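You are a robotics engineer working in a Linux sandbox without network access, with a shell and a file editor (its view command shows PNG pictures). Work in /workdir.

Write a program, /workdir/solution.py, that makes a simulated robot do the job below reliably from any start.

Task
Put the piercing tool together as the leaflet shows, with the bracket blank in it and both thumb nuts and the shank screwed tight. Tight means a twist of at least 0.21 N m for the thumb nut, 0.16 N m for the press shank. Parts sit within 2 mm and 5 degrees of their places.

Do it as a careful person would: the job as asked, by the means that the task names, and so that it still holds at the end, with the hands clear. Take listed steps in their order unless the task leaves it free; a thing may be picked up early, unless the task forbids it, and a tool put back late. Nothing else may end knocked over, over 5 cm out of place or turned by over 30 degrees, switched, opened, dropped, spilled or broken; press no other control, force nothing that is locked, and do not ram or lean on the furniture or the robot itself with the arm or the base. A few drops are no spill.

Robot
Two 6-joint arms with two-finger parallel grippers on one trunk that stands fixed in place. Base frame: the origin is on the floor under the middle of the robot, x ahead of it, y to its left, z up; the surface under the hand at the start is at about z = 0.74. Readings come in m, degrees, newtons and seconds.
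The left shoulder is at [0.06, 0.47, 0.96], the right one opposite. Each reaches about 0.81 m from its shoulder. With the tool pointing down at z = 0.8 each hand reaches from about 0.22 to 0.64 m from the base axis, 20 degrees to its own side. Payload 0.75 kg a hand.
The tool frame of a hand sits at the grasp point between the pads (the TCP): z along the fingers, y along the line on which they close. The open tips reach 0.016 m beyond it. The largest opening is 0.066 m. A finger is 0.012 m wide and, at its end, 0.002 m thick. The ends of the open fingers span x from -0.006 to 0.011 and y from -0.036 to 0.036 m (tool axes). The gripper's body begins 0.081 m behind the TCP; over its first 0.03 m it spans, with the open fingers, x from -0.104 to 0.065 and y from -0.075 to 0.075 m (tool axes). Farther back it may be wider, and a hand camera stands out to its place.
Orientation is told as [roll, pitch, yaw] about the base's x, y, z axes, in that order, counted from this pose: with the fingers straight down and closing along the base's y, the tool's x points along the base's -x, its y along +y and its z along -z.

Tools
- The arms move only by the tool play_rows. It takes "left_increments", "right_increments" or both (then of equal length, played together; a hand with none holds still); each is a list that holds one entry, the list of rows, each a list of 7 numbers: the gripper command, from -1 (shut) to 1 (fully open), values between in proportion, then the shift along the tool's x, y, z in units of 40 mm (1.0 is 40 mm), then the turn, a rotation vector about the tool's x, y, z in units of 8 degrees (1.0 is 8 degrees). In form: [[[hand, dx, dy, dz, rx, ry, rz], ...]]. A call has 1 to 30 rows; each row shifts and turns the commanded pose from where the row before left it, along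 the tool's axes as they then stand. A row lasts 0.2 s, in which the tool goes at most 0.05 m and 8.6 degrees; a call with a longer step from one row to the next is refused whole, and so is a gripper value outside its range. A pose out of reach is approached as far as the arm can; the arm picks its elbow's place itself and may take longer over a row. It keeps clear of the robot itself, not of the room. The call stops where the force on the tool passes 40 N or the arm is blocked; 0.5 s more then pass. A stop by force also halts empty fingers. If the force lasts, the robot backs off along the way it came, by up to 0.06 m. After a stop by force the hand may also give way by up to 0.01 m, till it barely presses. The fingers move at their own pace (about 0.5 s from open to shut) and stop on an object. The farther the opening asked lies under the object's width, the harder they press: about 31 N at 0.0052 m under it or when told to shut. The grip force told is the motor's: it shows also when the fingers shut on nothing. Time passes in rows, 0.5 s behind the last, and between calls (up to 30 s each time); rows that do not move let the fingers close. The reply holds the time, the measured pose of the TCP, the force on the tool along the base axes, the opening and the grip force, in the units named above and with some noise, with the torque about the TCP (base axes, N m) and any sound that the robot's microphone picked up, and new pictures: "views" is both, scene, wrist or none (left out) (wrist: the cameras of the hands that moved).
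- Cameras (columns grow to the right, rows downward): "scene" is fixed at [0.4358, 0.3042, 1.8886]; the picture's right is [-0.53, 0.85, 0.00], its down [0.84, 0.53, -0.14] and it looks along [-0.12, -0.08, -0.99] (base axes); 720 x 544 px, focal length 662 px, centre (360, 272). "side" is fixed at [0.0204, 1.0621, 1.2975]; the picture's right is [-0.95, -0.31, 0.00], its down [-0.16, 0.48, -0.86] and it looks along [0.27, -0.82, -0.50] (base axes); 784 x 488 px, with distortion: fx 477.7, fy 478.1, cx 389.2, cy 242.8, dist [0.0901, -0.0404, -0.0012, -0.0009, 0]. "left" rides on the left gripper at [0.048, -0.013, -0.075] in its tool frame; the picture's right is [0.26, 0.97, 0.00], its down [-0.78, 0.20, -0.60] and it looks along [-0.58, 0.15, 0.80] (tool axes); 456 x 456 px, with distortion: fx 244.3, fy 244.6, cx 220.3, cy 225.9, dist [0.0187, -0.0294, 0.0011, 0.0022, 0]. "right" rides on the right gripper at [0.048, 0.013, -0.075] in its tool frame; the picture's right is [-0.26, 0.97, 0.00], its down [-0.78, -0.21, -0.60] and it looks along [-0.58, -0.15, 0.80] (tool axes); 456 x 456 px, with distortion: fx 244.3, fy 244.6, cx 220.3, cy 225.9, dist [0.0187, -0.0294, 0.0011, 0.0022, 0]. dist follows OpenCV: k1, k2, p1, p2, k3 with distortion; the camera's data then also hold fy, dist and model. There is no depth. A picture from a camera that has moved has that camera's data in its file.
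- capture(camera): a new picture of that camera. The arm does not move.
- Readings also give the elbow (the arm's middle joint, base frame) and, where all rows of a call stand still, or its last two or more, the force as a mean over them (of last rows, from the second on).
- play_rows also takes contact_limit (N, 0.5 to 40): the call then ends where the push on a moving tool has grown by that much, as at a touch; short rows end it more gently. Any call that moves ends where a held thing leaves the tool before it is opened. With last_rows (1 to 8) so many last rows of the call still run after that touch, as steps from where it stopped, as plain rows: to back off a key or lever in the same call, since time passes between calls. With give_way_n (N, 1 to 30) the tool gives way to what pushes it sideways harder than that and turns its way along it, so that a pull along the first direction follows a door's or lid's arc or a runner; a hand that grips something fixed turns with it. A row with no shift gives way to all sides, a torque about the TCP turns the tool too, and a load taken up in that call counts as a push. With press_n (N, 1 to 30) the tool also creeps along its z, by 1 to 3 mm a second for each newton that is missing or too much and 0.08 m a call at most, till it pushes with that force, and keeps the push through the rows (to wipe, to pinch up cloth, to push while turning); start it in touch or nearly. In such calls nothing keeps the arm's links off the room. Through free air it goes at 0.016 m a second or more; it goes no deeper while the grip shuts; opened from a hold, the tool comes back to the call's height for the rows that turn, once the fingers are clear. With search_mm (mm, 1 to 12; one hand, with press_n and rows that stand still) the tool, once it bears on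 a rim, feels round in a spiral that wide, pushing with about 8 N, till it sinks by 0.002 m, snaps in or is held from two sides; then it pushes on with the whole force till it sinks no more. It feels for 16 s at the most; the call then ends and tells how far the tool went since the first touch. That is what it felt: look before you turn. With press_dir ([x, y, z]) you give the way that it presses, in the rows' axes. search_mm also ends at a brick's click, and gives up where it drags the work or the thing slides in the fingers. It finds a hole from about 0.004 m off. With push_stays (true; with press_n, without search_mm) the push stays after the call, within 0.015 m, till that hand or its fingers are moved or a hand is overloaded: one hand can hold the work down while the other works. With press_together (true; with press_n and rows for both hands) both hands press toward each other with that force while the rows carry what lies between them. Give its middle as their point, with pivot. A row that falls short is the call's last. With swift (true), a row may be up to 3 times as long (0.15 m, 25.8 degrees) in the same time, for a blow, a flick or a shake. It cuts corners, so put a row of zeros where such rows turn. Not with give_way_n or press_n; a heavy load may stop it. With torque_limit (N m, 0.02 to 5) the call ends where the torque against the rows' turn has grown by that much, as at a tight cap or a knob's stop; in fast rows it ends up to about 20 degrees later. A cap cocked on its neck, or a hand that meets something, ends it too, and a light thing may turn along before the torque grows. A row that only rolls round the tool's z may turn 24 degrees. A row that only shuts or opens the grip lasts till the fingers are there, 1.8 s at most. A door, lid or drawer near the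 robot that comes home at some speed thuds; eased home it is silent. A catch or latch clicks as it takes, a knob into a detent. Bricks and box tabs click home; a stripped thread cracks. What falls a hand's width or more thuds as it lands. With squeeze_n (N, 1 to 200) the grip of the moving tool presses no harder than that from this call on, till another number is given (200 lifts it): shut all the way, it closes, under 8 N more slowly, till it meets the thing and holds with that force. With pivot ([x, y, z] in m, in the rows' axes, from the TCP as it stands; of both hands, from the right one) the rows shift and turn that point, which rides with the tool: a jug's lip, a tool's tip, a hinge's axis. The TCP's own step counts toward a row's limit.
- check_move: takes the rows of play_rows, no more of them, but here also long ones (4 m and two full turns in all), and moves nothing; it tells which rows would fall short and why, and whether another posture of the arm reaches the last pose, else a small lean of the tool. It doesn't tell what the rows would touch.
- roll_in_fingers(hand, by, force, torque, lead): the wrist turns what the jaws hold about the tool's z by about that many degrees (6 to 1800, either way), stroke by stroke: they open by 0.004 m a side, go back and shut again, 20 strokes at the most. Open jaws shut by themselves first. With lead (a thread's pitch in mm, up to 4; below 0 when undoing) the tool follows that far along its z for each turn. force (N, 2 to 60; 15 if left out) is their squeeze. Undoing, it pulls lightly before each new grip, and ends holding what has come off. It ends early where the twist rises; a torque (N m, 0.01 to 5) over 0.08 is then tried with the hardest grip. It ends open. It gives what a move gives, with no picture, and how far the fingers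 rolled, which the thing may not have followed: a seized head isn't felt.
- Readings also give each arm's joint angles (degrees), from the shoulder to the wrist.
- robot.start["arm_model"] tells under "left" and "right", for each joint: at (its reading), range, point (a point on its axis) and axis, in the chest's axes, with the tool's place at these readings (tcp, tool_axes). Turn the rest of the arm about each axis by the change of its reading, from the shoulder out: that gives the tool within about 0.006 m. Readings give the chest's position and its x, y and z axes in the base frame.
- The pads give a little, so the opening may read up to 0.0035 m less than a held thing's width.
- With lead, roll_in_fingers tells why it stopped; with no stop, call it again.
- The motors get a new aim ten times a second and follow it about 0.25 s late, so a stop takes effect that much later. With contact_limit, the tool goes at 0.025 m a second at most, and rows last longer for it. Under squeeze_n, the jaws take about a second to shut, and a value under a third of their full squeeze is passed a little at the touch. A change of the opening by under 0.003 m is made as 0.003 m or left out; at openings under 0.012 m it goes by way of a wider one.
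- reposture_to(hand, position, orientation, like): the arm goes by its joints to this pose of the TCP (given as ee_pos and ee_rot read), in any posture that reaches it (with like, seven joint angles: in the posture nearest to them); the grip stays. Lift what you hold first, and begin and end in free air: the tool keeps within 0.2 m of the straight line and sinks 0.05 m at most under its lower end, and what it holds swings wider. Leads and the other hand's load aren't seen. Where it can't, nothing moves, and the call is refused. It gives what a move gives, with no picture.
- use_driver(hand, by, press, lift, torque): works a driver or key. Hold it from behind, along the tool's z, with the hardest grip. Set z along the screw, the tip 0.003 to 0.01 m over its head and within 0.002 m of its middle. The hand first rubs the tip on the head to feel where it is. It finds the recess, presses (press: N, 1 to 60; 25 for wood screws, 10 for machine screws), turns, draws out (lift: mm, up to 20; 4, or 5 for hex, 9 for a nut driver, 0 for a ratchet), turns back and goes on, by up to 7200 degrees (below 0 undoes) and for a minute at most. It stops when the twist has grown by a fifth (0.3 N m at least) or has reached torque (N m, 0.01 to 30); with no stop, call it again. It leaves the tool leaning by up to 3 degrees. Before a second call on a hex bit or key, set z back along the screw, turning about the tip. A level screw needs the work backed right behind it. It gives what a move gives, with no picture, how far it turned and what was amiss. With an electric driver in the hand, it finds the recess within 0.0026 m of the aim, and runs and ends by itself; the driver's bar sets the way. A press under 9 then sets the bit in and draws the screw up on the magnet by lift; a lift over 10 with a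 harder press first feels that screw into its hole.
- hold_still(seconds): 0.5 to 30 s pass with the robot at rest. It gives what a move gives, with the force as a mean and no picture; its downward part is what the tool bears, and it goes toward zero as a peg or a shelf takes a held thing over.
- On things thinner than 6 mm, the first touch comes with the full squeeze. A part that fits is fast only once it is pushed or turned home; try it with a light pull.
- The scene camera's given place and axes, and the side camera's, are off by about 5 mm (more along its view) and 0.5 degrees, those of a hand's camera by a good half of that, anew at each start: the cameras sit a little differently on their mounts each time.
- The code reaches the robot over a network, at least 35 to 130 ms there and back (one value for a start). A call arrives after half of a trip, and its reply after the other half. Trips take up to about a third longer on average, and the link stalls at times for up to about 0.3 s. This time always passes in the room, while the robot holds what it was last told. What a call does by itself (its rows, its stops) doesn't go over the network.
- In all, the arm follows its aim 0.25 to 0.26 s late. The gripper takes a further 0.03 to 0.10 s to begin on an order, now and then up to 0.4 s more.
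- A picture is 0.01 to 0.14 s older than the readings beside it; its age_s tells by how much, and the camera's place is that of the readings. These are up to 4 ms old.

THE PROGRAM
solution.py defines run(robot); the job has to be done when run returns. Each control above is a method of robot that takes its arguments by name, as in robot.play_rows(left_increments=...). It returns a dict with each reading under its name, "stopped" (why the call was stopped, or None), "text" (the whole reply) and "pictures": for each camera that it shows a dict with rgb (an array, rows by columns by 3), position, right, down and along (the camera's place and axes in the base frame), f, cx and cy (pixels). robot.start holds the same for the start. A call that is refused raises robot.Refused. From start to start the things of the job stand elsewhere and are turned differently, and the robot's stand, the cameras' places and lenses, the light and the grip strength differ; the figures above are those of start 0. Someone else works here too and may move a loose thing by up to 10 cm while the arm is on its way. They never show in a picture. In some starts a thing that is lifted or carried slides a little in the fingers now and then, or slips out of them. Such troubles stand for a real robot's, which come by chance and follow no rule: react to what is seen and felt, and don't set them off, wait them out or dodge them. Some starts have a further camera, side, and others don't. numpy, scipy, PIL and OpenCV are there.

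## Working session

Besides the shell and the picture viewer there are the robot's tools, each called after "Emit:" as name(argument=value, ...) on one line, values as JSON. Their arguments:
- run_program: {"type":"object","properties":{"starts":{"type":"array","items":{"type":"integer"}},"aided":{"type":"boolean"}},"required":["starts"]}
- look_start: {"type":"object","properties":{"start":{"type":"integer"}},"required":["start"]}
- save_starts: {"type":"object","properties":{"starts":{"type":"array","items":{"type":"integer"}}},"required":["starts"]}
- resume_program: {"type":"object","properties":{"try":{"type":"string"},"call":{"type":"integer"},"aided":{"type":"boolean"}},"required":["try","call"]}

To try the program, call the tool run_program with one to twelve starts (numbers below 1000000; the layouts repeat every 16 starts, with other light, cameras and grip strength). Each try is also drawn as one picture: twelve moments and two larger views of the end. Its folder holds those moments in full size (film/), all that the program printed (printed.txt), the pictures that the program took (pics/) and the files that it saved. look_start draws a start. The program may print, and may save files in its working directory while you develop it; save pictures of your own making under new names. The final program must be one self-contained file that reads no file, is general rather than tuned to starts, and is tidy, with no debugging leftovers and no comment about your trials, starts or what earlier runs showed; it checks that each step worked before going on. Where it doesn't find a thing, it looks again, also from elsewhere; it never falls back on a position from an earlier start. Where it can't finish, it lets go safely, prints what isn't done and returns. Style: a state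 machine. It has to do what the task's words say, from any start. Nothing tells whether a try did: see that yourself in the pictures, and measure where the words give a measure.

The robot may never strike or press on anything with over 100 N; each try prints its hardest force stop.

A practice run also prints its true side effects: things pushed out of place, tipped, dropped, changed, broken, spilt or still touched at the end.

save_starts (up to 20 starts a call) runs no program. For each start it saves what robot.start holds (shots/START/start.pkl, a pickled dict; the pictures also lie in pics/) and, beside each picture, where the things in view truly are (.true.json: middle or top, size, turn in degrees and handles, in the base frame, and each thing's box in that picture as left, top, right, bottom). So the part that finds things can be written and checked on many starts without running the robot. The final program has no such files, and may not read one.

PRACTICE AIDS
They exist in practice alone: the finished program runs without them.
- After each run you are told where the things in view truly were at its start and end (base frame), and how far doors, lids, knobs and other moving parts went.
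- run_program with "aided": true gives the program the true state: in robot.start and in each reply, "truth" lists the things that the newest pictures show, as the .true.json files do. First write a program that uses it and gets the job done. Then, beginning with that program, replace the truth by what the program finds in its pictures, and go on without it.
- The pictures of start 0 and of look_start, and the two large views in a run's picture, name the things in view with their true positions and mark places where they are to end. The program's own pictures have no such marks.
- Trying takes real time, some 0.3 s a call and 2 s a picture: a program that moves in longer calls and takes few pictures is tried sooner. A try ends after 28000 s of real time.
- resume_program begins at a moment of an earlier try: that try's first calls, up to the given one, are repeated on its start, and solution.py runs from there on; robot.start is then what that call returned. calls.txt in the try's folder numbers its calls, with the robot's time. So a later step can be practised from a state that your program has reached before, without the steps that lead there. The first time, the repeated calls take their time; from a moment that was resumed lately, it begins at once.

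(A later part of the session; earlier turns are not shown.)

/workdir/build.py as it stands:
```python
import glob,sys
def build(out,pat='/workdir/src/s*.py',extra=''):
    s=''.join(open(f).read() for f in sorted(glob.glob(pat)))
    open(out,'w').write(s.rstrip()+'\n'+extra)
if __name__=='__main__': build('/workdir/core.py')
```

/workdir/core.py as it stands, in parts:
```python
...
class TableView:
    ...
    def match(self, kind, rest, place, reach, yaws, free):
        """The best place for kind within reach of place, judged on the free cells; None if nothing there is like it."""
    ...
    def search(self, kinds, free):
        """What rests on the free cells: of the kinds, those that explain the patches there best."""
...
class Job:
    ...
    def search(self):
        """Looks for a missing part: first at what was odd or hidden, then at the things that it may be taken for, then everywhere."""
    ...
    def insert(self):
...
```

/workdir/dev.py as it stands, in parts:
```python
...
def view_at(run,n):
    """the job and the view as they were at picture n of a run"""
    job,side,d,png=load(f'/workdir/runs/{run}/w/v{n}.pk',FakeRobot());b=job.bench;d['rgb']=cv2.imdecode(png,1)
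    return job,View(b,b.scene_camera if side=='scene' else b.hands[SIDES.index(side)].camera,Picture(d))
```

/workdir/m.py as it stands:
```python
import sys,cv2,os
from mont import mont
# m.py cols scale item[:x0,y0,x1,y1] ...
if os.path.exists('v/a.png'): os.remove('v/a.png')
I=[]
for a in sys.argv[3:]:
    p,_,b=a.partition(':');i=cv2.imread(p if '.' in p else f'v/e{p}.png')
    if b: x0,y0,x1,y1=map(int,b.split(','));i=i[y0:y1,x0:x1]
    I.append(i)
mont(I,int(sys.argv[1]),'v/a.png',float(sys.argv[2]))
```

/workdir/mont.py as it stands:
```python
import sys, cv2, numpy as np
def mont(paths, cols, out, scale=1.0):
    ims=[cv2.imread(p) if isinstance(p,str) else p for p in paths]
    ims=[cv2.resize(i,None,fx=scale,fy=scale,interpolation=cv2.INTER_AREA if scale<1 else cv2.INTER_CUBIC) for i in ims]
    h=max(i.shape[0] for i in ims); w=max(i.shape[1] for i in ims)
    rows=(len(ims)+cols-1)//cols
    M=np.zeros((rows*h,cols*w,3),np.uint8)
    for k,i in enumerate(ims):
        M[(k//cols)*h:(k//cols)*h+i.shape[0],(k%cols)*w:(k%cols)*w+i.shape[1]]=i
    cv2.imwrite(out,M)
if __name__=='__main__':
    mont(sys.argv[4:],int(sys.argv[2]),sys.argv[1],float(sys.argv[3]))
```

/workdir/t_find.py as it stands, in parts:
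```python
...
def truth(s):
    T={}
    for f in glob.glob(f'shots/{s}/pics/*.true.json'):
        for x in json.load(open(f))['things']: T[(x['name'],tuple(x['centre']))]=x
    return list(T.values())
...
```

Emit:
resume_program(try="011_start15", call=398)

```text
start 15: the program ran to its end; ended at 1559 s after 706 calls; force stops 0; side effects: ds top is still touched; picture: runs/017_start15/film.png
truly, at the start (base frame, m): die plate middle [0.445, 0.282, 0.759], turned -14.0 degrees; bracket blank middle [0.314, 0.532, 0.75], turned -51.0 degrees; punch plate middle [0.53, 0.516, 0.745], turned -120.0 degrees; top plate middle [0.501, -0.291, 0.753], turned -124.0 degrees; die bush middle [0.353, 0.111, 0.747], turned 179.0 degrees; brass spacer middle [0.341, 0.317, 0.75], turned -116.0 degrees; die spring middle [0.575, 0.33, 0.759], turned 171.0 degrees; piercing punch middle [0.25, -0.028, 0.745], turned -68.0 degrees; die bush middle [0.364, 0.424, 0.747], turned 49.0 degrees; brass spacer middle [0.341, 0.197, 0.75], turned 128.0 degrees; die spring middle [0.248, 0.11, 0.759], turned 63.0 degrees; piercing punch middle [0.374, -0.226, 0.745], turned 165.0 degrees; thumb nut middle [0.696, -0.215, 0.747], turned 99.0 degrees; thumb nut middle [0.262, -0.242, 0.747], turned -81.0 degrees; press shank middle [0.345, -0.349, 0.753], turned -155.0 degrees; leaflet middle [0.613, 0.045, 0.883], turned -90.0 degrees
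truly, at the end (base frame, m): die plate middle [0.435, 0.105, 0.777], turned 90.0 degrees; bracket blank middle [0.435, 0.105, 0.782], turned -90.0 degrees; punch plate middle [0.436, 0.104, 0.821], turned 90.0 degrees; top plate middle [0.41, 0.143, 0.911], turned 84.0 degrees; brass spacer middle [0.435, 0.188, 0.768], turned 3.0 degrees; piercing punch middle [0.418, 0.145, 0.83], turned 91.0 degrees; die spring middle [0.436, 0.189, 0.797], turned 82.0 degrees; piercing punch middle [0.418, 0.273, 0.745], turned -67.0 degrees; thumb nut middle [0.696, -0.215, 0.747], turned 99.0 degrees; thumb nut middle [0.262, -0.242, 0.747], turned -81.0 degrees; press shank middle [0.345, -0.349, 0.753], turned -155.0 degrees; leaflet middle [0.613, 0.045, 0.883], turned -90.0 degrees
[580] Trouble: the piercing punch on the right does not go in
[1072] Trouble: the top plate does not go in
[1076] Trouble: the left arm fell short
[1078] Trouble: the left arm fell short
[1080] Trouble: the left arm fell short
[1082] Trouble: the left arm fell short
[1084] Trouble: the left arm fell short
[1086] Trouble: the left arm fell short
[1088] Trouble: the left arm fell short
[1090] Trouble: the left arm fell short
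[1092] Trouble: the left arm fell short
[1094] Trouble: the left arm fell short
[1096] Trouble: the left arm fell short
[1098] Trouble: the left arm fell short
[1100] Trouble: the left arm fell short
[1102] Trouble: the left arm fell short
[1104] Trouble: the left arm fell short
[1104] Not done: top plate, thumb nut on the right, thumb nut on the left, press shank
end report top plate calls 1104 t 1559 cpu 45
```

```bash
cd /workdir && cat > lg.py <<'E'
import sys,re
# lg.py run from to [drop-regex]
a,b=int(sys.argv[2]),int(sys.argv[3]);drop=sys.argv[4] if len(sys.argv)>4 else 'zzzz'
for l in open(f'/workdir/runs/{sys.argv[1]}/log.txt'):
    m=re.match(r'\[(\d+) (\d+)s\] +(.*)',l)
    if m and a<=int(m[1])<=b and not re.search(drop,l):
        s=re.sub(r' b \[.*?\]','',m[3]);s=re.sub(r'\[ +','[',re.sub(r' +',' ',s));s=re.sub(r'see\d+','see',s);s=re.sub(r' cpu \d+','',s)
        for x,y in (('piercing ',''),('thumb ',''),('brass ',''),('press ',''),('bracket ',''),('True ',''),(' on the right',' R'),(' on the left',' L'),('STATE ','*')): s=s.replace(x,y)
        print(m[1],s[:170])
E
python lg.py 017_start15 398 1104 "move|see|grip|line_up|insert|survey.*\+  - $" | head -70;  python lg.py 017_start15 400 445 "base|die plate|punch plate"
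```

```text
398 *choose punch R
400 plan punch/(375,-228,75) 0.5s right lean 50 cost 8.6 stop None
400 plan punch/(252,-30,-158) 0.7s left lean 90 cost 10.2 stop (1, array([325., 130., 240.]))
400 *pick punch R
412 *lift punch R
414 *bring punch R
423 touch punch 1.7
440 touch punch 0.8
452 touch punch 0.7
468 touch punch 0.6
480 touch punch 2.2
492 touch punch 1.9
507 touch punch 1.9
519 touch punch 1.7
532 touch punch 1.7
541 touch punch 1.6
561 touch punch 1.7
579 touch punch 1.7
580 PRINT Trouble: the punch R does not go in
580 *recover punch R
583 *set_down punch R
591 *choose punch R
593 plan punch/(350,-134,150) 0.6s left lean 38 cost 6.6 stop None
593 plan punch/(252,-30,-158) 0.7s left lean 90 cost 10.3 stop (1, array([325., 130., 240.]))
593 *pick punch R
608 *lift punch R
610 *bring punch R
640 *release punch R
643 *check punch R
645 DONE punch R tries 3 misses 1 strokes 0 [-1.1 0.9 -2. ] tilt 3.1
645 *choose punch L
648 plan punch/(252,-30,-158) 0.8s left lean 90 cost 10.2 stop (1, array([325., 130., 240.]))
648 *pick punch L
659 *choose punch L
662 plan punch/(251,-28,-159) 0.8s left lean -90 cost 10.2 stop (1, array([325., 130., 240.]))
662 *pick punch L
674 *lift punch L
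676 *set_down punch L
685 *choose punch L
688 plan punch/(326,129,-120) 0.6s left lean 32 cost 6.2 stop None
688 *pick punch L
699 *lift punch L
701 *bring punch L
749 *release punch L
752 *check punch L
759 DONE punch L tries 3 misses 1 strokes 0 [-0.4 -0.2 0.6] tilt 0.5
759 *choose top plate
762 survey762 0.4s + punch/(421,270,19) - 
762 plan top plate(502,-294,55) 0.2s right lean -0 cost 5.6 stop (0, array([281., -68., 60.]))
762 *pick top plate
773 *lift top plate
775 *set_down top plate
784 *choose top plate
787 plan top plate(283,-65,60) 0.0s left lean 3 cost 1.6 stop None
787 *pick top plate
800 *lift top plate
802 *bring top plate
1072 PRINT Trouble: the top plate does not go in
1072 *recover top plate
1074 *bring top plate
1076 reply play_rows ['left hand out of reach, approached as far as the arm can: row 3 (row 3: joint 5 at its end (1 is at the shoulder); short by 0.014 m and 4.0 degrees)']
1076 PRINT Trouble: the left arm fell short
1076 *recover top plate
1077 *bring top plate
1078 reply play_rows ['left hand out of reach, approached as far as the arm can: row 2 (row 2: joint 5 at its end (1 is at the shoulder); short by 0.009 m and 3.0 degrees)']
1078 PRINT Trouble: the left arm fell short
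1078 *recover top plate
1079 *bring top plate
1080 reply play_rows ['left hand out of reach, approached as far as the arm can: row 6 (row 6: joint 5 at its end (1 is at the shoulder); short by 0.023 m and 6.0 degrees)']
1080 PRINT Trouble: the left arm fell short
400 survey400 0.4s + - 
400 plan punch/(375,-228,75) 0.5s right lean 50 cost 8.6 stop None
400 plan punch/(252,-30,-158) 0.7s left lean 90 cost 10.2 stop (1, array([325., 130., 240.]))
400 *pick punch R
401 grip r 66.0 -> 66.1 0.1 
402 move r 648.1 off [-0.3 -3.1 0.2 0.1 0.3 0.1] F [-2.5 -3.5 1.1] 
403 see punch 0.39 n242 d1.1 [2.7 0.9 1. 0.1 -0.1 4.5]
403 see top plate 0.75 n273 d3.1 [-1.3 1.7 -3.8 0.6 0.7 -0.9]
404 grip r 23.0 -> 23.2 0.0 
405 move r 25.4 off [-0.6 -0.9 -0.3 -0.1 0.1 -0.5] F [0.3 0.4 1. ] 
406 move r 9.1 off [-0.9 -0.9 -1.9 -0.1 0.4 -0.1] F [-1.7 -3.2 1.3] 
407 move r 8.2 off [0.3 0.2 -1.9 -0.2 0.3 0. ] F [-4.1 -3. 1.3] 
408 see punch 0.52 n198 d2.9 [-0.8 2.8 0.8 0. 0.1 -0.4]
409 move r 2.7 off [2.7 2.4 2.5 0.3 -0.1 0.3] F [-3.3 -3.2 1.2] 
410 move r 4.4 off [-1.1 -1.5 -3.4 -0.2 0.2 0.2] F [4. 4.7 -2.4] 
411 move r 3.9 off [-0.5 -0.3 -1.2 0. 0.1 -0. ] F [1.2 0.9 -3. ] 
412 grip r 0.0 -> 12.6 21.0 
412 *lift punch R
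413 move r 15.9 off [-0.1 -0.5 -0.4 0. -0.2 -0.2] F [2.4 3.8 -2.3] 
414 see punch 0.68 n137 d1.5 JUMP [-4.9 0.6 -3. -0.2 -8.1 -0.1]
414 *bring punch R
415 move r 281.1 off [-0.7 -1.5 -2.5 -0.4 0.2 0.2] F [-1.2 -0.8 1. ] 
415 *line_up punch R
416 see punch 0.62 n124 d1.2 [-0.6 -0.4 0.5 0.5 -0.2 0.9]
417 move r 4.3 off [-0. 0.6 0.6 0.1 0.1 0. ] F [-0.2 0.4 0.5] 
418 move r 0.7 off [-0. 0.1 0.2 0.1 0. 0. ] F [0.3 0.5 -0.8] 
418 *insert punch R
419 move r 2.9 off [-0.1 0.6 1.2 -0.1 0.1 0.1] F [2.8 2. 0.3] 
420 move r 4.3 off [0.2 1. 4.1 0.5 0.1 -0.1] F [-3.3 -3.3 4.5] 
421 move r 6.2 off [0.4 1.6 6.1 0.6 0. -0.1] F [-4.3 -2.7 5.6] 
422 move r 8.0 off [0.8 2.3 7.4 1.1 0.1 -0.3] F [2.3 1.4 6.6] 
423 move r 9.0 off [0.9 2.5 9. 1.1 -0. -0.3] F [-1.6 -1.3 5.8] 
423 touch punch 1.7
424 move r 4.0 off [0.2 -0.3 -3.6 -0.3 0.2 -0.1] F [0.1 -0.7 -2. ] 
424 *line_up punch R
425 see punch 0.65 n143 d1.1 [-0.3 -0.7 -0.9 0.4 -1.3 0.6]
426 move r 3.8 off [0.9 2.9 1.8 0.2 0.3 0. ] F [4.2 3.9 -2.5] 
427 move r 3.4 off [-1.5 -0.3 -0.1 0.1 0. 0.2] F [3.6 3.7 -2.4] 
428 move r 1.3 off [-0.1 -0.5 0.2 -0.2 0.1 -0. ] F [0.7 1.1 -0.7] 
429 move r 0.9 off [-0.3 -0.7 0.3 0.1 -0.2 -0.1] F [-3.1 -3.5 1.3] 
430 move r 0.8 off [-0.2 -0.7 0.4 0.1 -0.2 -0.1] F [-4. -3.3 1.5] 
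431 see punch 0.67 n146 d0.5 [-0.4 -0.3 -0.7 0.2 -1.1 0.3]
432 move r 0.7 off [0.7 0.3 0.9 0.1 -0.3 -0. ] F [-1.6 -0.8 2.1] 
433 move r 0.9 off [0.5 -0.4 -0.4 -0.1 -0.2 0. ] F [-0.6 0.5 -0.8] 
434 move r 0.8 off [-0.5 -0.2 -0.2 -0.1 -0.1 0.2] F [-0.4 -0.3 0. ] 
435 move r 0.6 off [0. -0.3 0.3 0.1 0. 0.1] F [0.8 -1.6 -0.8] 
435 *insert punch R
436 move r 3.1 off [-0.3 0.3 0.7 0.1 -0. 0.1] F [-1.3 -1.6 1.6] 
437 move r 3.7 off [-0. 1. 3.2 0.5 -0.1 0. ] F [-2.1 -3.1 4.2] 
438 move r 5.7 off [0.1 1.4 5.6 0.4 0.1 0. ] F [-3.9 -2.9 4.6] 
439 move r 7.3 off [0.2 2. 6.8 0.7 0.2 0.1] F [0.5 0.2 4.7] 
440 move r 8.5 off [0.5 2.3 8.2 0.9 0.3 -0.1] F [-0.7 -1.5 8.4] 
440 touch punch 0.8
441 move r 4.0 off [-0.4 -0.5 -3.3 -0.2 0.3 -0. ] F [2.2 0.5 -2.7] 
441 *line_up punch R
442 see punch 0.67 n147 d0.3 [-0.1 -0.1 -1. 0.1 -1.1 0.2]
443 move r 2.2 off [0.9 0.7 1.9 0.2 -0.1 -0.1] F [3.5 3.1 -1.4] 
444 move r 2.1 off [0.6 0.3 1.4 0. -0. -0.1] F [3. 1.7 -0.7] 
445 move r 1.5 off [0.7 0.2 0.8 0.1 -0.3 -0.2] F [0.7 0.2 0.4] 
```

```bash
cd /workdir && ls runs/017_start15/w/o* | sed 's/.*\/o//;s/.jpg//' | sort -n | tr '\n' ' ' | cut -c1-420; B=230,200,680,650; python m.py 4 0.85 runs/017_start15/w/o{403,408,414,416,442,610,645,759}.jpg:$B
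```

```text
400 403 408 414 416 425 431 442 454 457 470 482 487 494 500 509 514 521 527 534 536 544 550 556 563 569 585 593 597 607 610 612 625 629 645 648 652 657 662 666 673 676 678 688 692 697 701 704 710 716 728 734 755 757 759 762 765 771 775 777 787 791 799 802 805 807 823 829 845 851 872 898 920 926 951 957 974 977 993 999 1016 1021 1039 1041 1057 
```

View /workdir/v/a.png

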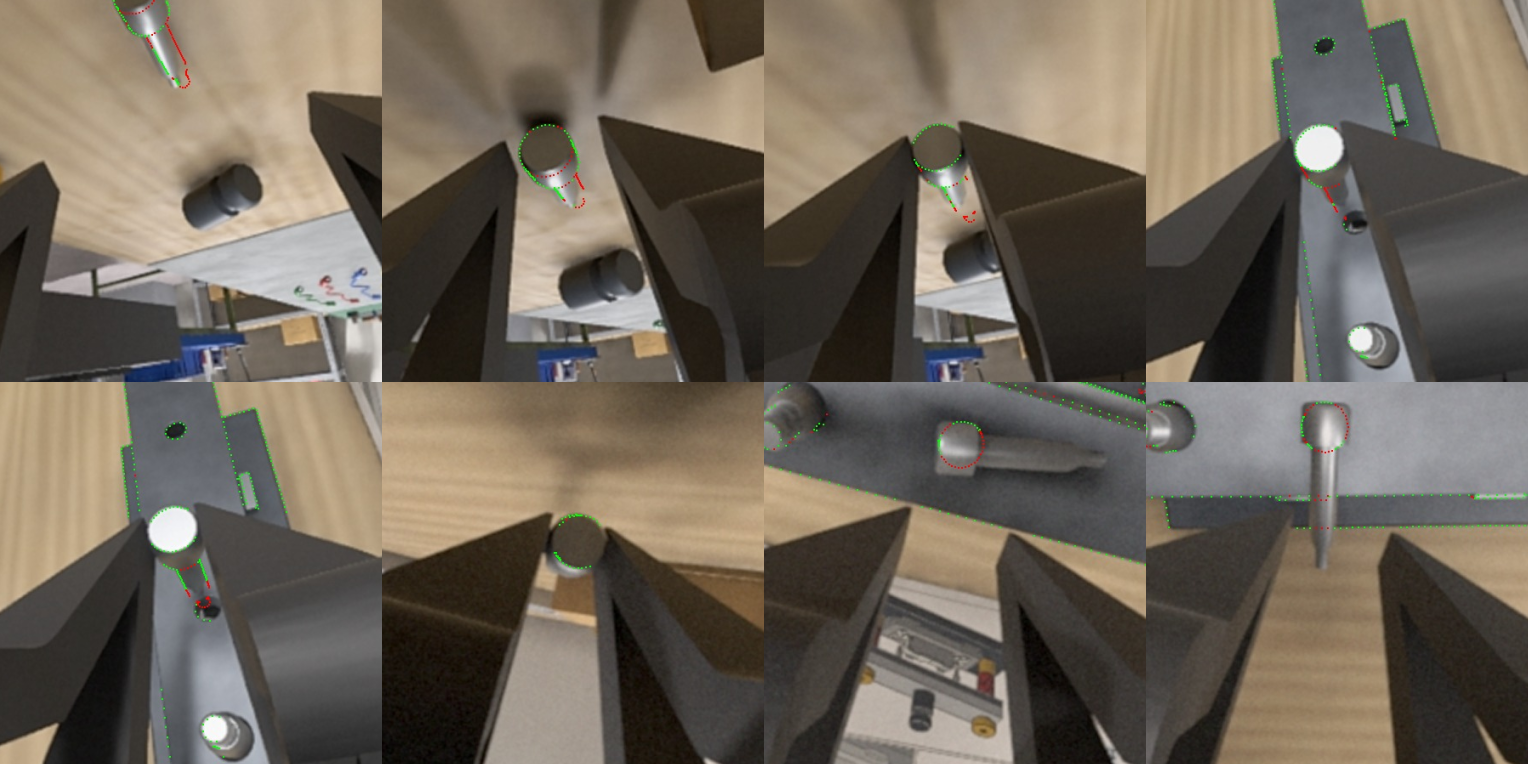

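```bash
cd /workdir && python - <<'E'
from t_find import *
for s in (0,3,15):
    for t in truth(s):
        if t['name'] in('piercing punch','thumb nut','press shank') : print(s,{k:v for k,v in t.items() if k!='box'})
E
python - <<'E'
import sys;sys.path.insert(0,'/workdir')
from dev import *
I=[]
for n,box in ((645,(180,110,330,190)),(759,(110,100,210,210)),(755,None),(757,None),(612,(130,140,260,270)),(629,(130,140,260,270))):
    job,v=view_at('017_start15',n);a=v.picture.rgb[:,:,::-1].astype(np.uint8)
    if box: a=a[box[1]:box[3],box[0]:box[2]]
    s=500/max(a.shape[:2]);I.append(cv2.resize(a,None,fx=s,fy=s,interpolation=cv2.INTER_CUBIC))
o=np.zeros((1000,1500,3),np.uint8)
for k,a in enumerate(I): o[k//3*500:k//3*500+a.shape[0],k%3*500:k%3*500+a.shape[1]]=a
cv2.imwrite('v/a.png',o)
E
```

```text
0 {'name': 'piercing punch', 'centre': [0.392, -0.214, 0.745], 'size': [0.014, 0.014, 0.048], 'yaw': -134.0, 'tilt': 84, 'foot_top_z': [0.736, 0.755]}
0 {'name': 'piercing punch', 'centre': [0.327, -0.165, 0.745], 'size': [0.014, 0.014, 0.048], 'yaw': 175.0, 'tilt': 84, 'foot_top_z': [0.735, 0.755]}
0 {'name': 'thumb nut', 'centre': [0.301, -0.044, 0.747], 'size': [0.03, 0.03, 0.015], 'yaw': 138.0, 'tilt': 0, 'foot_top_z': [0.74, 0.755]}
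0 {'name': 'thumb nut', 'centre': [0.294, -0.249, 0.747], 'size': [0.03, 0.03, 0.015], 'yaw': -115.0, 'tilt': 0, 'foot_top_z': [0.74, 0.755]}
0 {'name': 'press shank', 'centre': [0.284, 0.074, 0.753], 'size': [0.027, 0.027, 0.044], 'yaw': 13.0, 'tilt': 90, 'foot_top_z': [0.74, 0.767]}
3 {'name': 'piercing punch', 'centre': [0.371, -0.053, 0.745], 'size': [0.014, 0.014, 0.048], 'yaw': -71.0, 'tilt': 84, 'foot_top_z': [0.735, 0.755]}
3 {'name': 'piercing punch', 'centre': [0.675, -0.182, 0.745], 'size': [0.014, 0.014, 0.048], 'yaw': 8.0, 'tilt': 84, 'foot_top_z': [0.736, 0.755]}
3 {'name': 'thumb nut', 'centre': [0.265, -0.035, 0.747], 'size': [0.03, 0.03, 0.015], 'yaw': 95.0, 'tilt': 0, 'foot_top_z': [0.74, 0.755]}
3 {'name': 'thumb nut', 'centre': [0.305, -0.171, 0.747], 'size': [0.03, 0.03, 0.015], 'yaw': -42.0, 'tilt': 0, 'foot_top_z': [0.74, 0.755]}
3 {'name': 'press shank', 'centre': [0.602, -0.143, 0.753], 'size': [0.027, 0.027, 0.044], 'yaw': 77.0, 'tilt': 90, 'foot_top_z': [0.74, 0.767]}
15 {'name': 'piercing punch', 'centre': [0.25, -0.028, 0.745], 'size': [0.014, 0.014, 0.048], 'yaw': -68.0, 'tilt': 84, 'foot_top_z': [0.735, 0.755]}
15 {'name': 'piercing punch', 'centre': [0.374, -0.226, 0.745], 'size': [0.014, 0.014, 0.048], 'yaw': 165.0, 'tilt': 84, 'foot_top_z': [0.735, 0.755]}
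15 {'name': 'thumb nut', 'centre': [0.696, -0.215, 0.747], 'size': [0.03, 0.03, 0.015], 'yaw': 99.0, 'tilt': 0, 'foot_top_z': [0.74, 0.755]}
15 {'name': 'thumb nut', 'centre': [0.262, -0.242, 0.747], 'size': [0.03, 0.03, 0.015], 'yaw': -81.0, 'tilt': 0, 'foot_top_z': [0.74, 0.755]}
15 {'name': 'press shank', 'centre': [0.345, -0.349, 0.753], 'size': [0.027, 0.027, 0.044], 'yaw': -155.0, 'tilt': 90, 'foot_top_z': [0.74, 0.767]}
```

View /workdir/v/a.png

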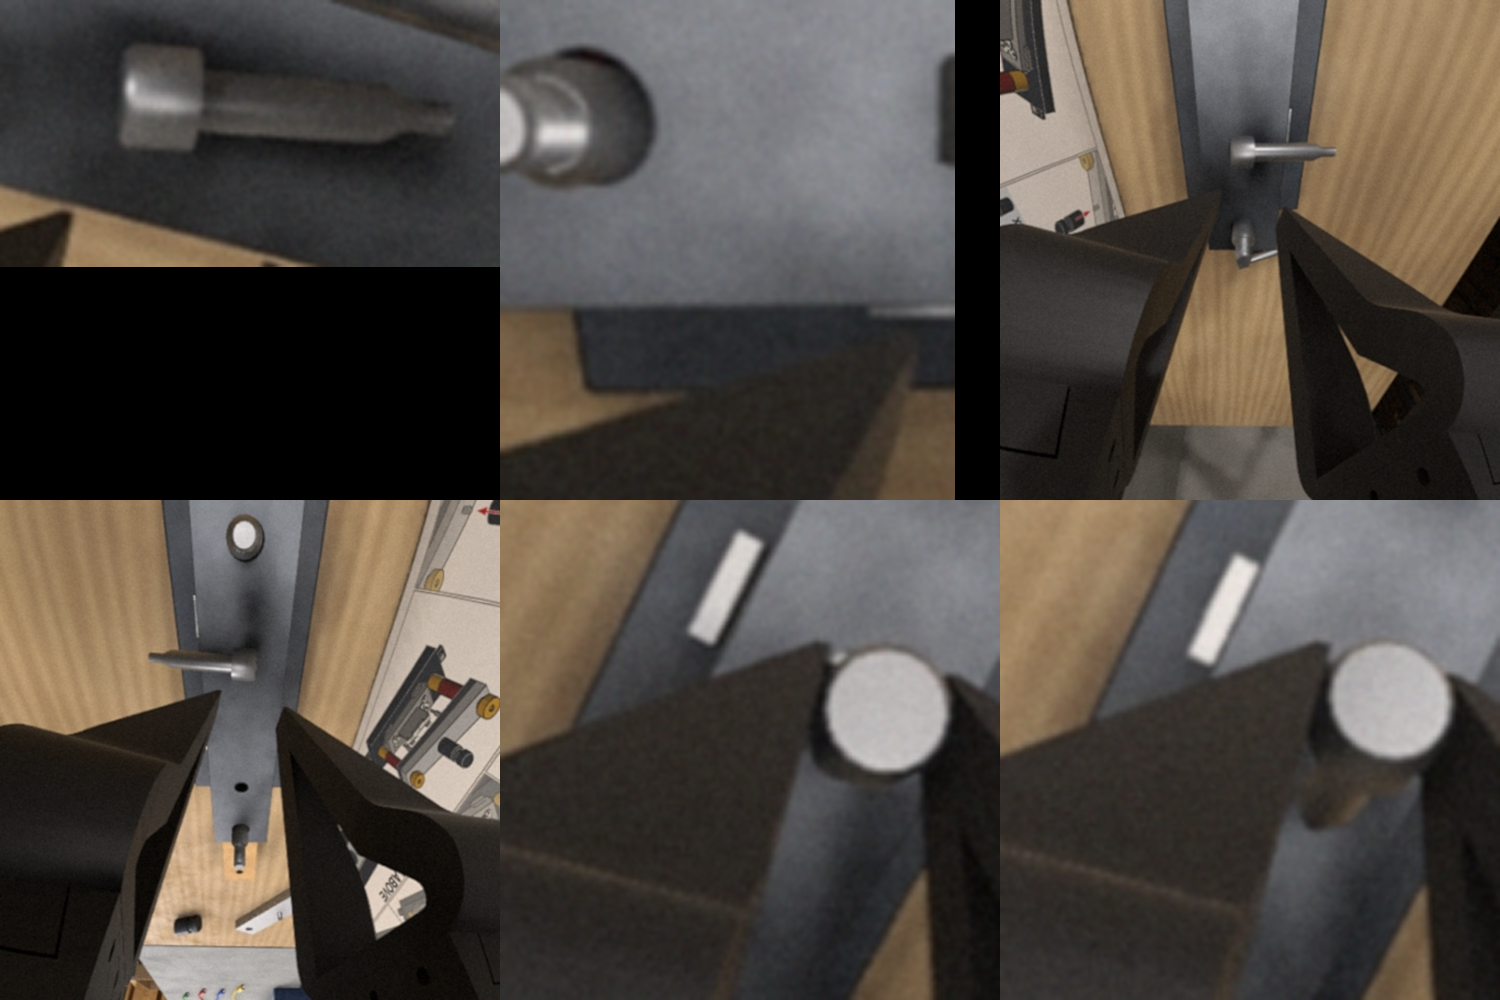

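```bash
cd /workdir && wc -l src/*.py && cat src/s25_parts.py src/s27_kinds.py
```

```text
   113 src/s10_geometry.py
   115 src/s20_shape.py
   101 src/s25_parts.py
   101 src/s27_kinds.py
    77 src/s30_picture.py
    89 src/s35_fit.py
    82 src/s40_kinematics.py
    17 src/s42_body.py
    88 src/s44_belief.py
   146 src/s45_arm.py
    85 src/s47_hand.py
   198 src/s50_table.py
    75 src/s55_clear.py
   212 src/s60_bench.py
   171 src/s65_plan.py
   162 src/s70_moves.py
   449 src/s80_job.py
  2281 total
# ------------------------------------------------------------------ the things of the job (mm)

POST_X, PUNCH_X = 84.0, 41.2


def base_shape():
    shape = Shape(3).box(-109.4, 109.4, -44.5, 44.5, 1, 18)
    for end in (1, -1):
        x = end * POST_X
        shape.cone(18, 5.9, 97.5, 5.9, x, rims=(False, False)).cone(97.5, 5.9, 100.7, 3.95, x, rims=(False, False))
        shape.cone(100.7, 3.95, 113.2, 3.95, x, rims=(False, False)).cone(113.2, 3.95, 115.2, 2.95, x, rims=(False, True))
        shape.circle(end * PUNCH_X, 0, 18, 3.8)
        shape.box(end * 109.4, end * 131.7, -11.8, 11.8, 1, 6.1).cone(6.1, 4.3, 8.9, 4.3, end * 122, rims=(False, True))
        shape.prism(rectangle(end * 64.9, end * 70, -14, 14, 18), rectangle(end * 66.6, end * 70, -14, 14, 24.5))
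        for side in (1, -1):
            shape.prism(rectangle(end * 34, end * 58, side * 23.0, side * 30.1, 18),
                        rectangle(end * 34, end * 58, side * 24.8, side * 30.1, 24.5))
    return shape


def die_plate_shape():
    shape = Shape(2).box(-63.8, 63.8, -21.7, 21.7, 0, 10).box(-31.2, 31.2, -9, 9, 10, 28.1)
    shape.prism(rectangle(-31.2, 31.2, -9, 9, 28.1), rectangle(-29.3, 29.3, -9, 9, 32))
    for end in (1, -1):
        shape.circle(end * PUNCH_X, 0, 10, 8.65)
        for side in (1, -1):
            shape.prism(rectangle(end * 16.9, end * 27.9, side * 6.4, side * 9, 32),
                        rectangle(end * 16.9, end * 27.9, side * 7.9, side * 9, 37))
    return shape


def blank_shape():
    def sheet(corners, thickness):
        shape.solid(np.vstack([corners, np.array(corners) - thickness]))

    shape = Shape(1.5)
    strip, tab = rectangle(-32.7, 32.7, -5.76, 5.76, 20), rectangle(3.8, 11.8, 5.76, 10.6, 20)
    sheet(strip, [0, 0, 0.8])
    sheet(tab, [0, 0, 0.8])
    sheet([(x, 10.6, z) for x in (3.8, 11.8) for z in (11, 20)], [0, 0.8, 0])
    shape.loop(strip).line(tab[2], tab[3])
    for x in (3.8, 11.8):
        shape.line((x, 5.76, 20), (x, 10.6, 20)).line((x, 10.6, 20), (x, 10.6, 11))
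    for end in (1, -1):
        sheet([(end * 32.9, y, z) for y in (-5.76, 5.76) for z in (0, 20)], [end * 0.8, 0, 0])
        sheet(rectangle(end * 33, end * 44, -7.5, 7.5, 0.8), [0, 0, 0.8])
        sheet(rectangle(end * 42.5, end * 52, -16, 16, 0.8), [0, 0, 0.8])
        for side in (1, -1):
            ear = np.array([(52.7, 8), (52.7, 14.45), (50.7, 16.45), (44, 16.45), (42, 14.45), (42, 9)]) * [end, side]
            for a, b in zip(ear, ear[1:]):
                shape.line((*a, 0.8), (*b, 0.8))
            shape.line((end * 32.7, side * 5.76, 20), (end * 33.1, side * 5.76, 0.8))
            shape.line((end * 35, side * 7.7, 0.8), (end * 40, side * 7.7, 0.8))
            shape.circle(end * 47.45, side * 11.5, 0.8, 1.83)
    return shape


def plate_shape(height, holes):
    shape = Shape(3).box(-100, 100, -20, 20, 0, height)
    for x, radius in holes:
        shape.circle(x, 0, height, radius).circle(-x, 0, height, radius)
    return shape


def tube_shape(height, radius, bore):
    return Shape(1.2).cone(0, radius, height, radius).circle(0, 0, height, bore)


def punch_shape():
    """A little slimmer than it is: its polished flanks mirror what lies around it."""
    shape = Shape(1, shading=0.3).cone(0, 2.1, 5, 2.1, rims=(True, False)).cone(5, 2.1, 9, 3.5, rims=(False, False))
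    return shape.cone(9, 3.5, 38, 3.5, rims=(False, False)).cone(38, 6.2, 47.5, 6.2)


def shank_shape():
    shape = Shape(1.5).cone(0, 13, 26, 13).cone(26, 10.1, 34, 10.1, rims=(False, False))
    return shape.cone(34, 13, 42.4, 13, rims=(True, False)).cone(42.4, 13, 44, 11.4, rims=(False, True))


def leaflet_shape():
    board = np.array([(-210, -72, 1), (210, -72, 1), (210, 45, 287), (-210, 45, 287)], float)
    return Shape(8).loop(board).solid(np.vstack([board, board + [0, 4, 0]])).solid(
        [(x, y, z) for x in (-200, 200) for y, z in ((-66, 0), (72, 0), (10, 190))])


def finger_shape(opening):
    """Both fingers in the tool's frame."""
    shape = Shape(2)
    for side in (1, -1):
        y = opening / MM / 2
        tip = rectangle(-1.9, 8.4, side * y, side * (y + 0.1), 16.5)
        knuckle = rectangle(-20, 18, side * (y + 4.9), side * (y + 25.3), -35)
        for a, b in zip(tip, knuckle):
            shape.line(a, b)
        shape.line(tip[0], tip[1]).solid(np.vstack([tip, knuckle]))
        for x in (-10, 8.6):
            shape.line((1.9, side * (y + 1.7), -1.4), (x, side * (y + 4.9), -35))
        shape.solid(np.vstack([knuckle, rectangle(-26, 18, side * (y + 4), side * (y + 30), -70)]))
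    return shape


class Rest:
    """A way of resting on the table: the thing's pose there, and the turn after which it looks the same."""

    def __init__(self, period, R=None, shift=(0, 0, 0)):
        self.period = period * DEG
        self.pose = pose(R, np.array(shift) * MM)

    def at(self, x, y, yaw):
        return pose(rot_z(yaw), (x, y, TABLE)) @ self.pose

    def place_of(self, T):
        spot = T @ inverse(self.pose)
        return spot[0, 3], spot[1, 3], np.arctan2(spot[1, 0], spot[0, 0])


def lying(height, radius, period=360):
    return Rest(period, rot_y(90 * DEG), (-height / 2, 0, radius))


PAD_MIDDLE, PAD_HALF_WIDTH, TIPS = 3.25 * MM, 5.15 * MM, 16.5 * MM


class Grip:
    """How a part is held, in its own frame: across y, so deep past the middle, the fingers nowhere below lowest."""

    def __init__(self, width, middle, depth, lowest, x=0.0, on_axis=False):
        self.width, self.depth, self.lowest = width * MM, depth * MM, lowest * MM
        self.to_take, self.to_let_go = (width + 9) * MM, max(width + 5, 23) * MM
        self.middle = np.array([x, 0.0, middle]) * MM
        self.pad = np.array([1.2 * MM if on_axis else PAD_MIDDLE, 0, TIPS - self.depth])

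    def tool(self, lean):
        """The tool's pose on the part when it leans so far about the line on which the fingers close."""
        R = rot_y(lean) @ TOOL_DOWN
        T = pose(R, self.middle - R @ self.pad)
        tips = carry(T, [(PAD_MIDDLE + side * PAD_HALF_WIDTH, 0, TIPS) for side in (1, -1)])
        return raised(T, max(0.0, self.lowest - tips[:, 2].min()))


class Kind:
    """A kind of thing; least_share of its outline has to be seen, and its shape is right to within rough (mm)."""

    def __init__(self, name, shape, colour, rests, grip=None, weight=0.0, least_share=0.5, rough=0.15):
        self.name, self.shape, self.colour, self.rests, self.grip = name, shape, colour, rests, grip
        self.weight, self.least_share = weight, least_share
        self.roughness = spread_of(rough, min(2.0, 0.5 * rough * MM / shape.radius / DEG))
        self.period = rests[0].period
        self.round = self.period == 0


LEAFLET = Kind("leaflet", leaflet_shape(), "steel", [Rest(360)], rough=5)
BASE = Kind("base", base_shape(), "steel", [Rest(180)], rough=0.2)
BLOCK = Kind("wooden block", Shape(2).box(-45, 45, -20, 20, 0, 28).circle(24, 0, 28, 4.25).circle(-24, 0, 28, 4.25),
             "orange", [Rest(180)], least_share=0.4, rough=0.6)
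DIE_PLATE = Kind("die plate", die_plate_shape(), "steel", [Rest(180)], Grip(18, 22, 7, 13), weight=7, rough=0.25)
BUSH = Kind("die bush", tube_shape(14, 8, 2.5), "steel", [Rest(0), lying(14, 8, 180)], Grip(16, 10, 3, 7))
BLANK = Kind("bracket blank", blank_shape(), "steel", [Rest(360)], Grip(11.5, 19.6, 3.6, 16, x=-5), rough=0.2)
SPACER = Kind("brass spacer", tube_shape(20, 11, 6.5), "brass", [Rest(0), lying(20, 11, 180)], Grip(22, 15, 4, 10))
SPRING = Kind("die spring", tube_shape(38, 11.5, 6.5), "red", [Rest(0), lying(38, 11.5, 180)], Grip(23, 28, 7, 18),
              least_share=0.45, rough=0.3)
PUNCH_PLATE = Kind("punch plate", plate_shape(10, [(POST_X, 6.5), (PUNCH_X, 4.45)]), "steel", [Rest(180)],
                   Grip(40, 5.5, 4, 1.5), weight=6.2, rough=0.25)
PUNCH = Kind("piercing punch", punch_shape(), "steel", [Rest(0), Rest(360, rot_y(84 * DEG), (-24, 0, 2.7))],
             Grip(14, 43, 3, 37), least_share=0.33, rough=0.4)
TOP_PLATE = Kind("top plate", plate_shape(15, [(POST_X, 6.2)]).cone(15, 3.9, 25.3, 3.9, rims=(False, True)), "steel",
                 [Rest(180)], Grip(40, 8, 6, 2), weight=3.5, rough=0.25)
NUT = Kind("thumb nut", tube_shape(15, 14.7, 4.1), "brass", [Rest(0)], Grip(29.4, 9, 6, 3, on_axis=True), least_share=0.45)
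SHANK = Kind("press shank", shank_shape(), "steel", [Rest(0), lying(44, 13)], Grip(26, 20, 8, 8, on_axis=True), weight=1.6)
KINDS = [LEAFLET, BASE, BLOCK, DIE_PLATE, BUSH, BLANK, SPACER, SPRING, PUNCH_PLATE, PUNCH, TOP_PLATE, NUT, SHANK]
TWINS = {PUNCH_PLATE: TOP_PLATE, TOP_PLATE: PUNCH_PLATE}


class Step:
    """A part's seat on a host that is there already (mm).

    Its guide takes it entry over the seat; it is let go drop over the seat, or screwed down to the torque.
    """

    def __init__(self, kind, host, x, z, entry, drop=0.0, torque=None):
        self.kind, self.host, self.torque = kind, host, torque
        self.seat = pose(p=np.array([x, 0, z]) * MM)
        self.entry, self.drop = entry * MM, drop * MM
        self.name = kind.name + ("" if x == 0 else " on the right" if x > 0 else " on the left")


def pair(kind, host, x, z, **options):
    return [Step(kind, host, end * x, z, **options) for end in (1, -1)]


STEPS = [Step(DIE_PLATE, BASE, 0, 18, entry=6.5),
         *pair(BUSH, DIE_PLATE, PUNCH_X, 0, entry=10, drop=4.5),
         Step(BLANK, DIE_PLATE, 0, 14, entry=18, drop=3.5),
         *pair(SPACER, BASE, POST_X, 18, entry=97.2),
         *pair(SPRING, BASE, POST_X, 38, entry=77.2),
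         Step(PUNCH_PLATE, BASE, 0, 76, entry=39.2),
         *pair(PUNCH, PUNCH_PLATE, PUNCH_X, -28, entry=38, drop=2.5),
         Step(TOP_PLATE, BASE, 0, 86, entry=29.2),
         *pair(NUT, BASE, POST_X, 101, entry=14.2, torque=0.21),
         Step(SHANK, TOP_PLATE, 0, 15, entry=10.3, torque=0.16)]
```

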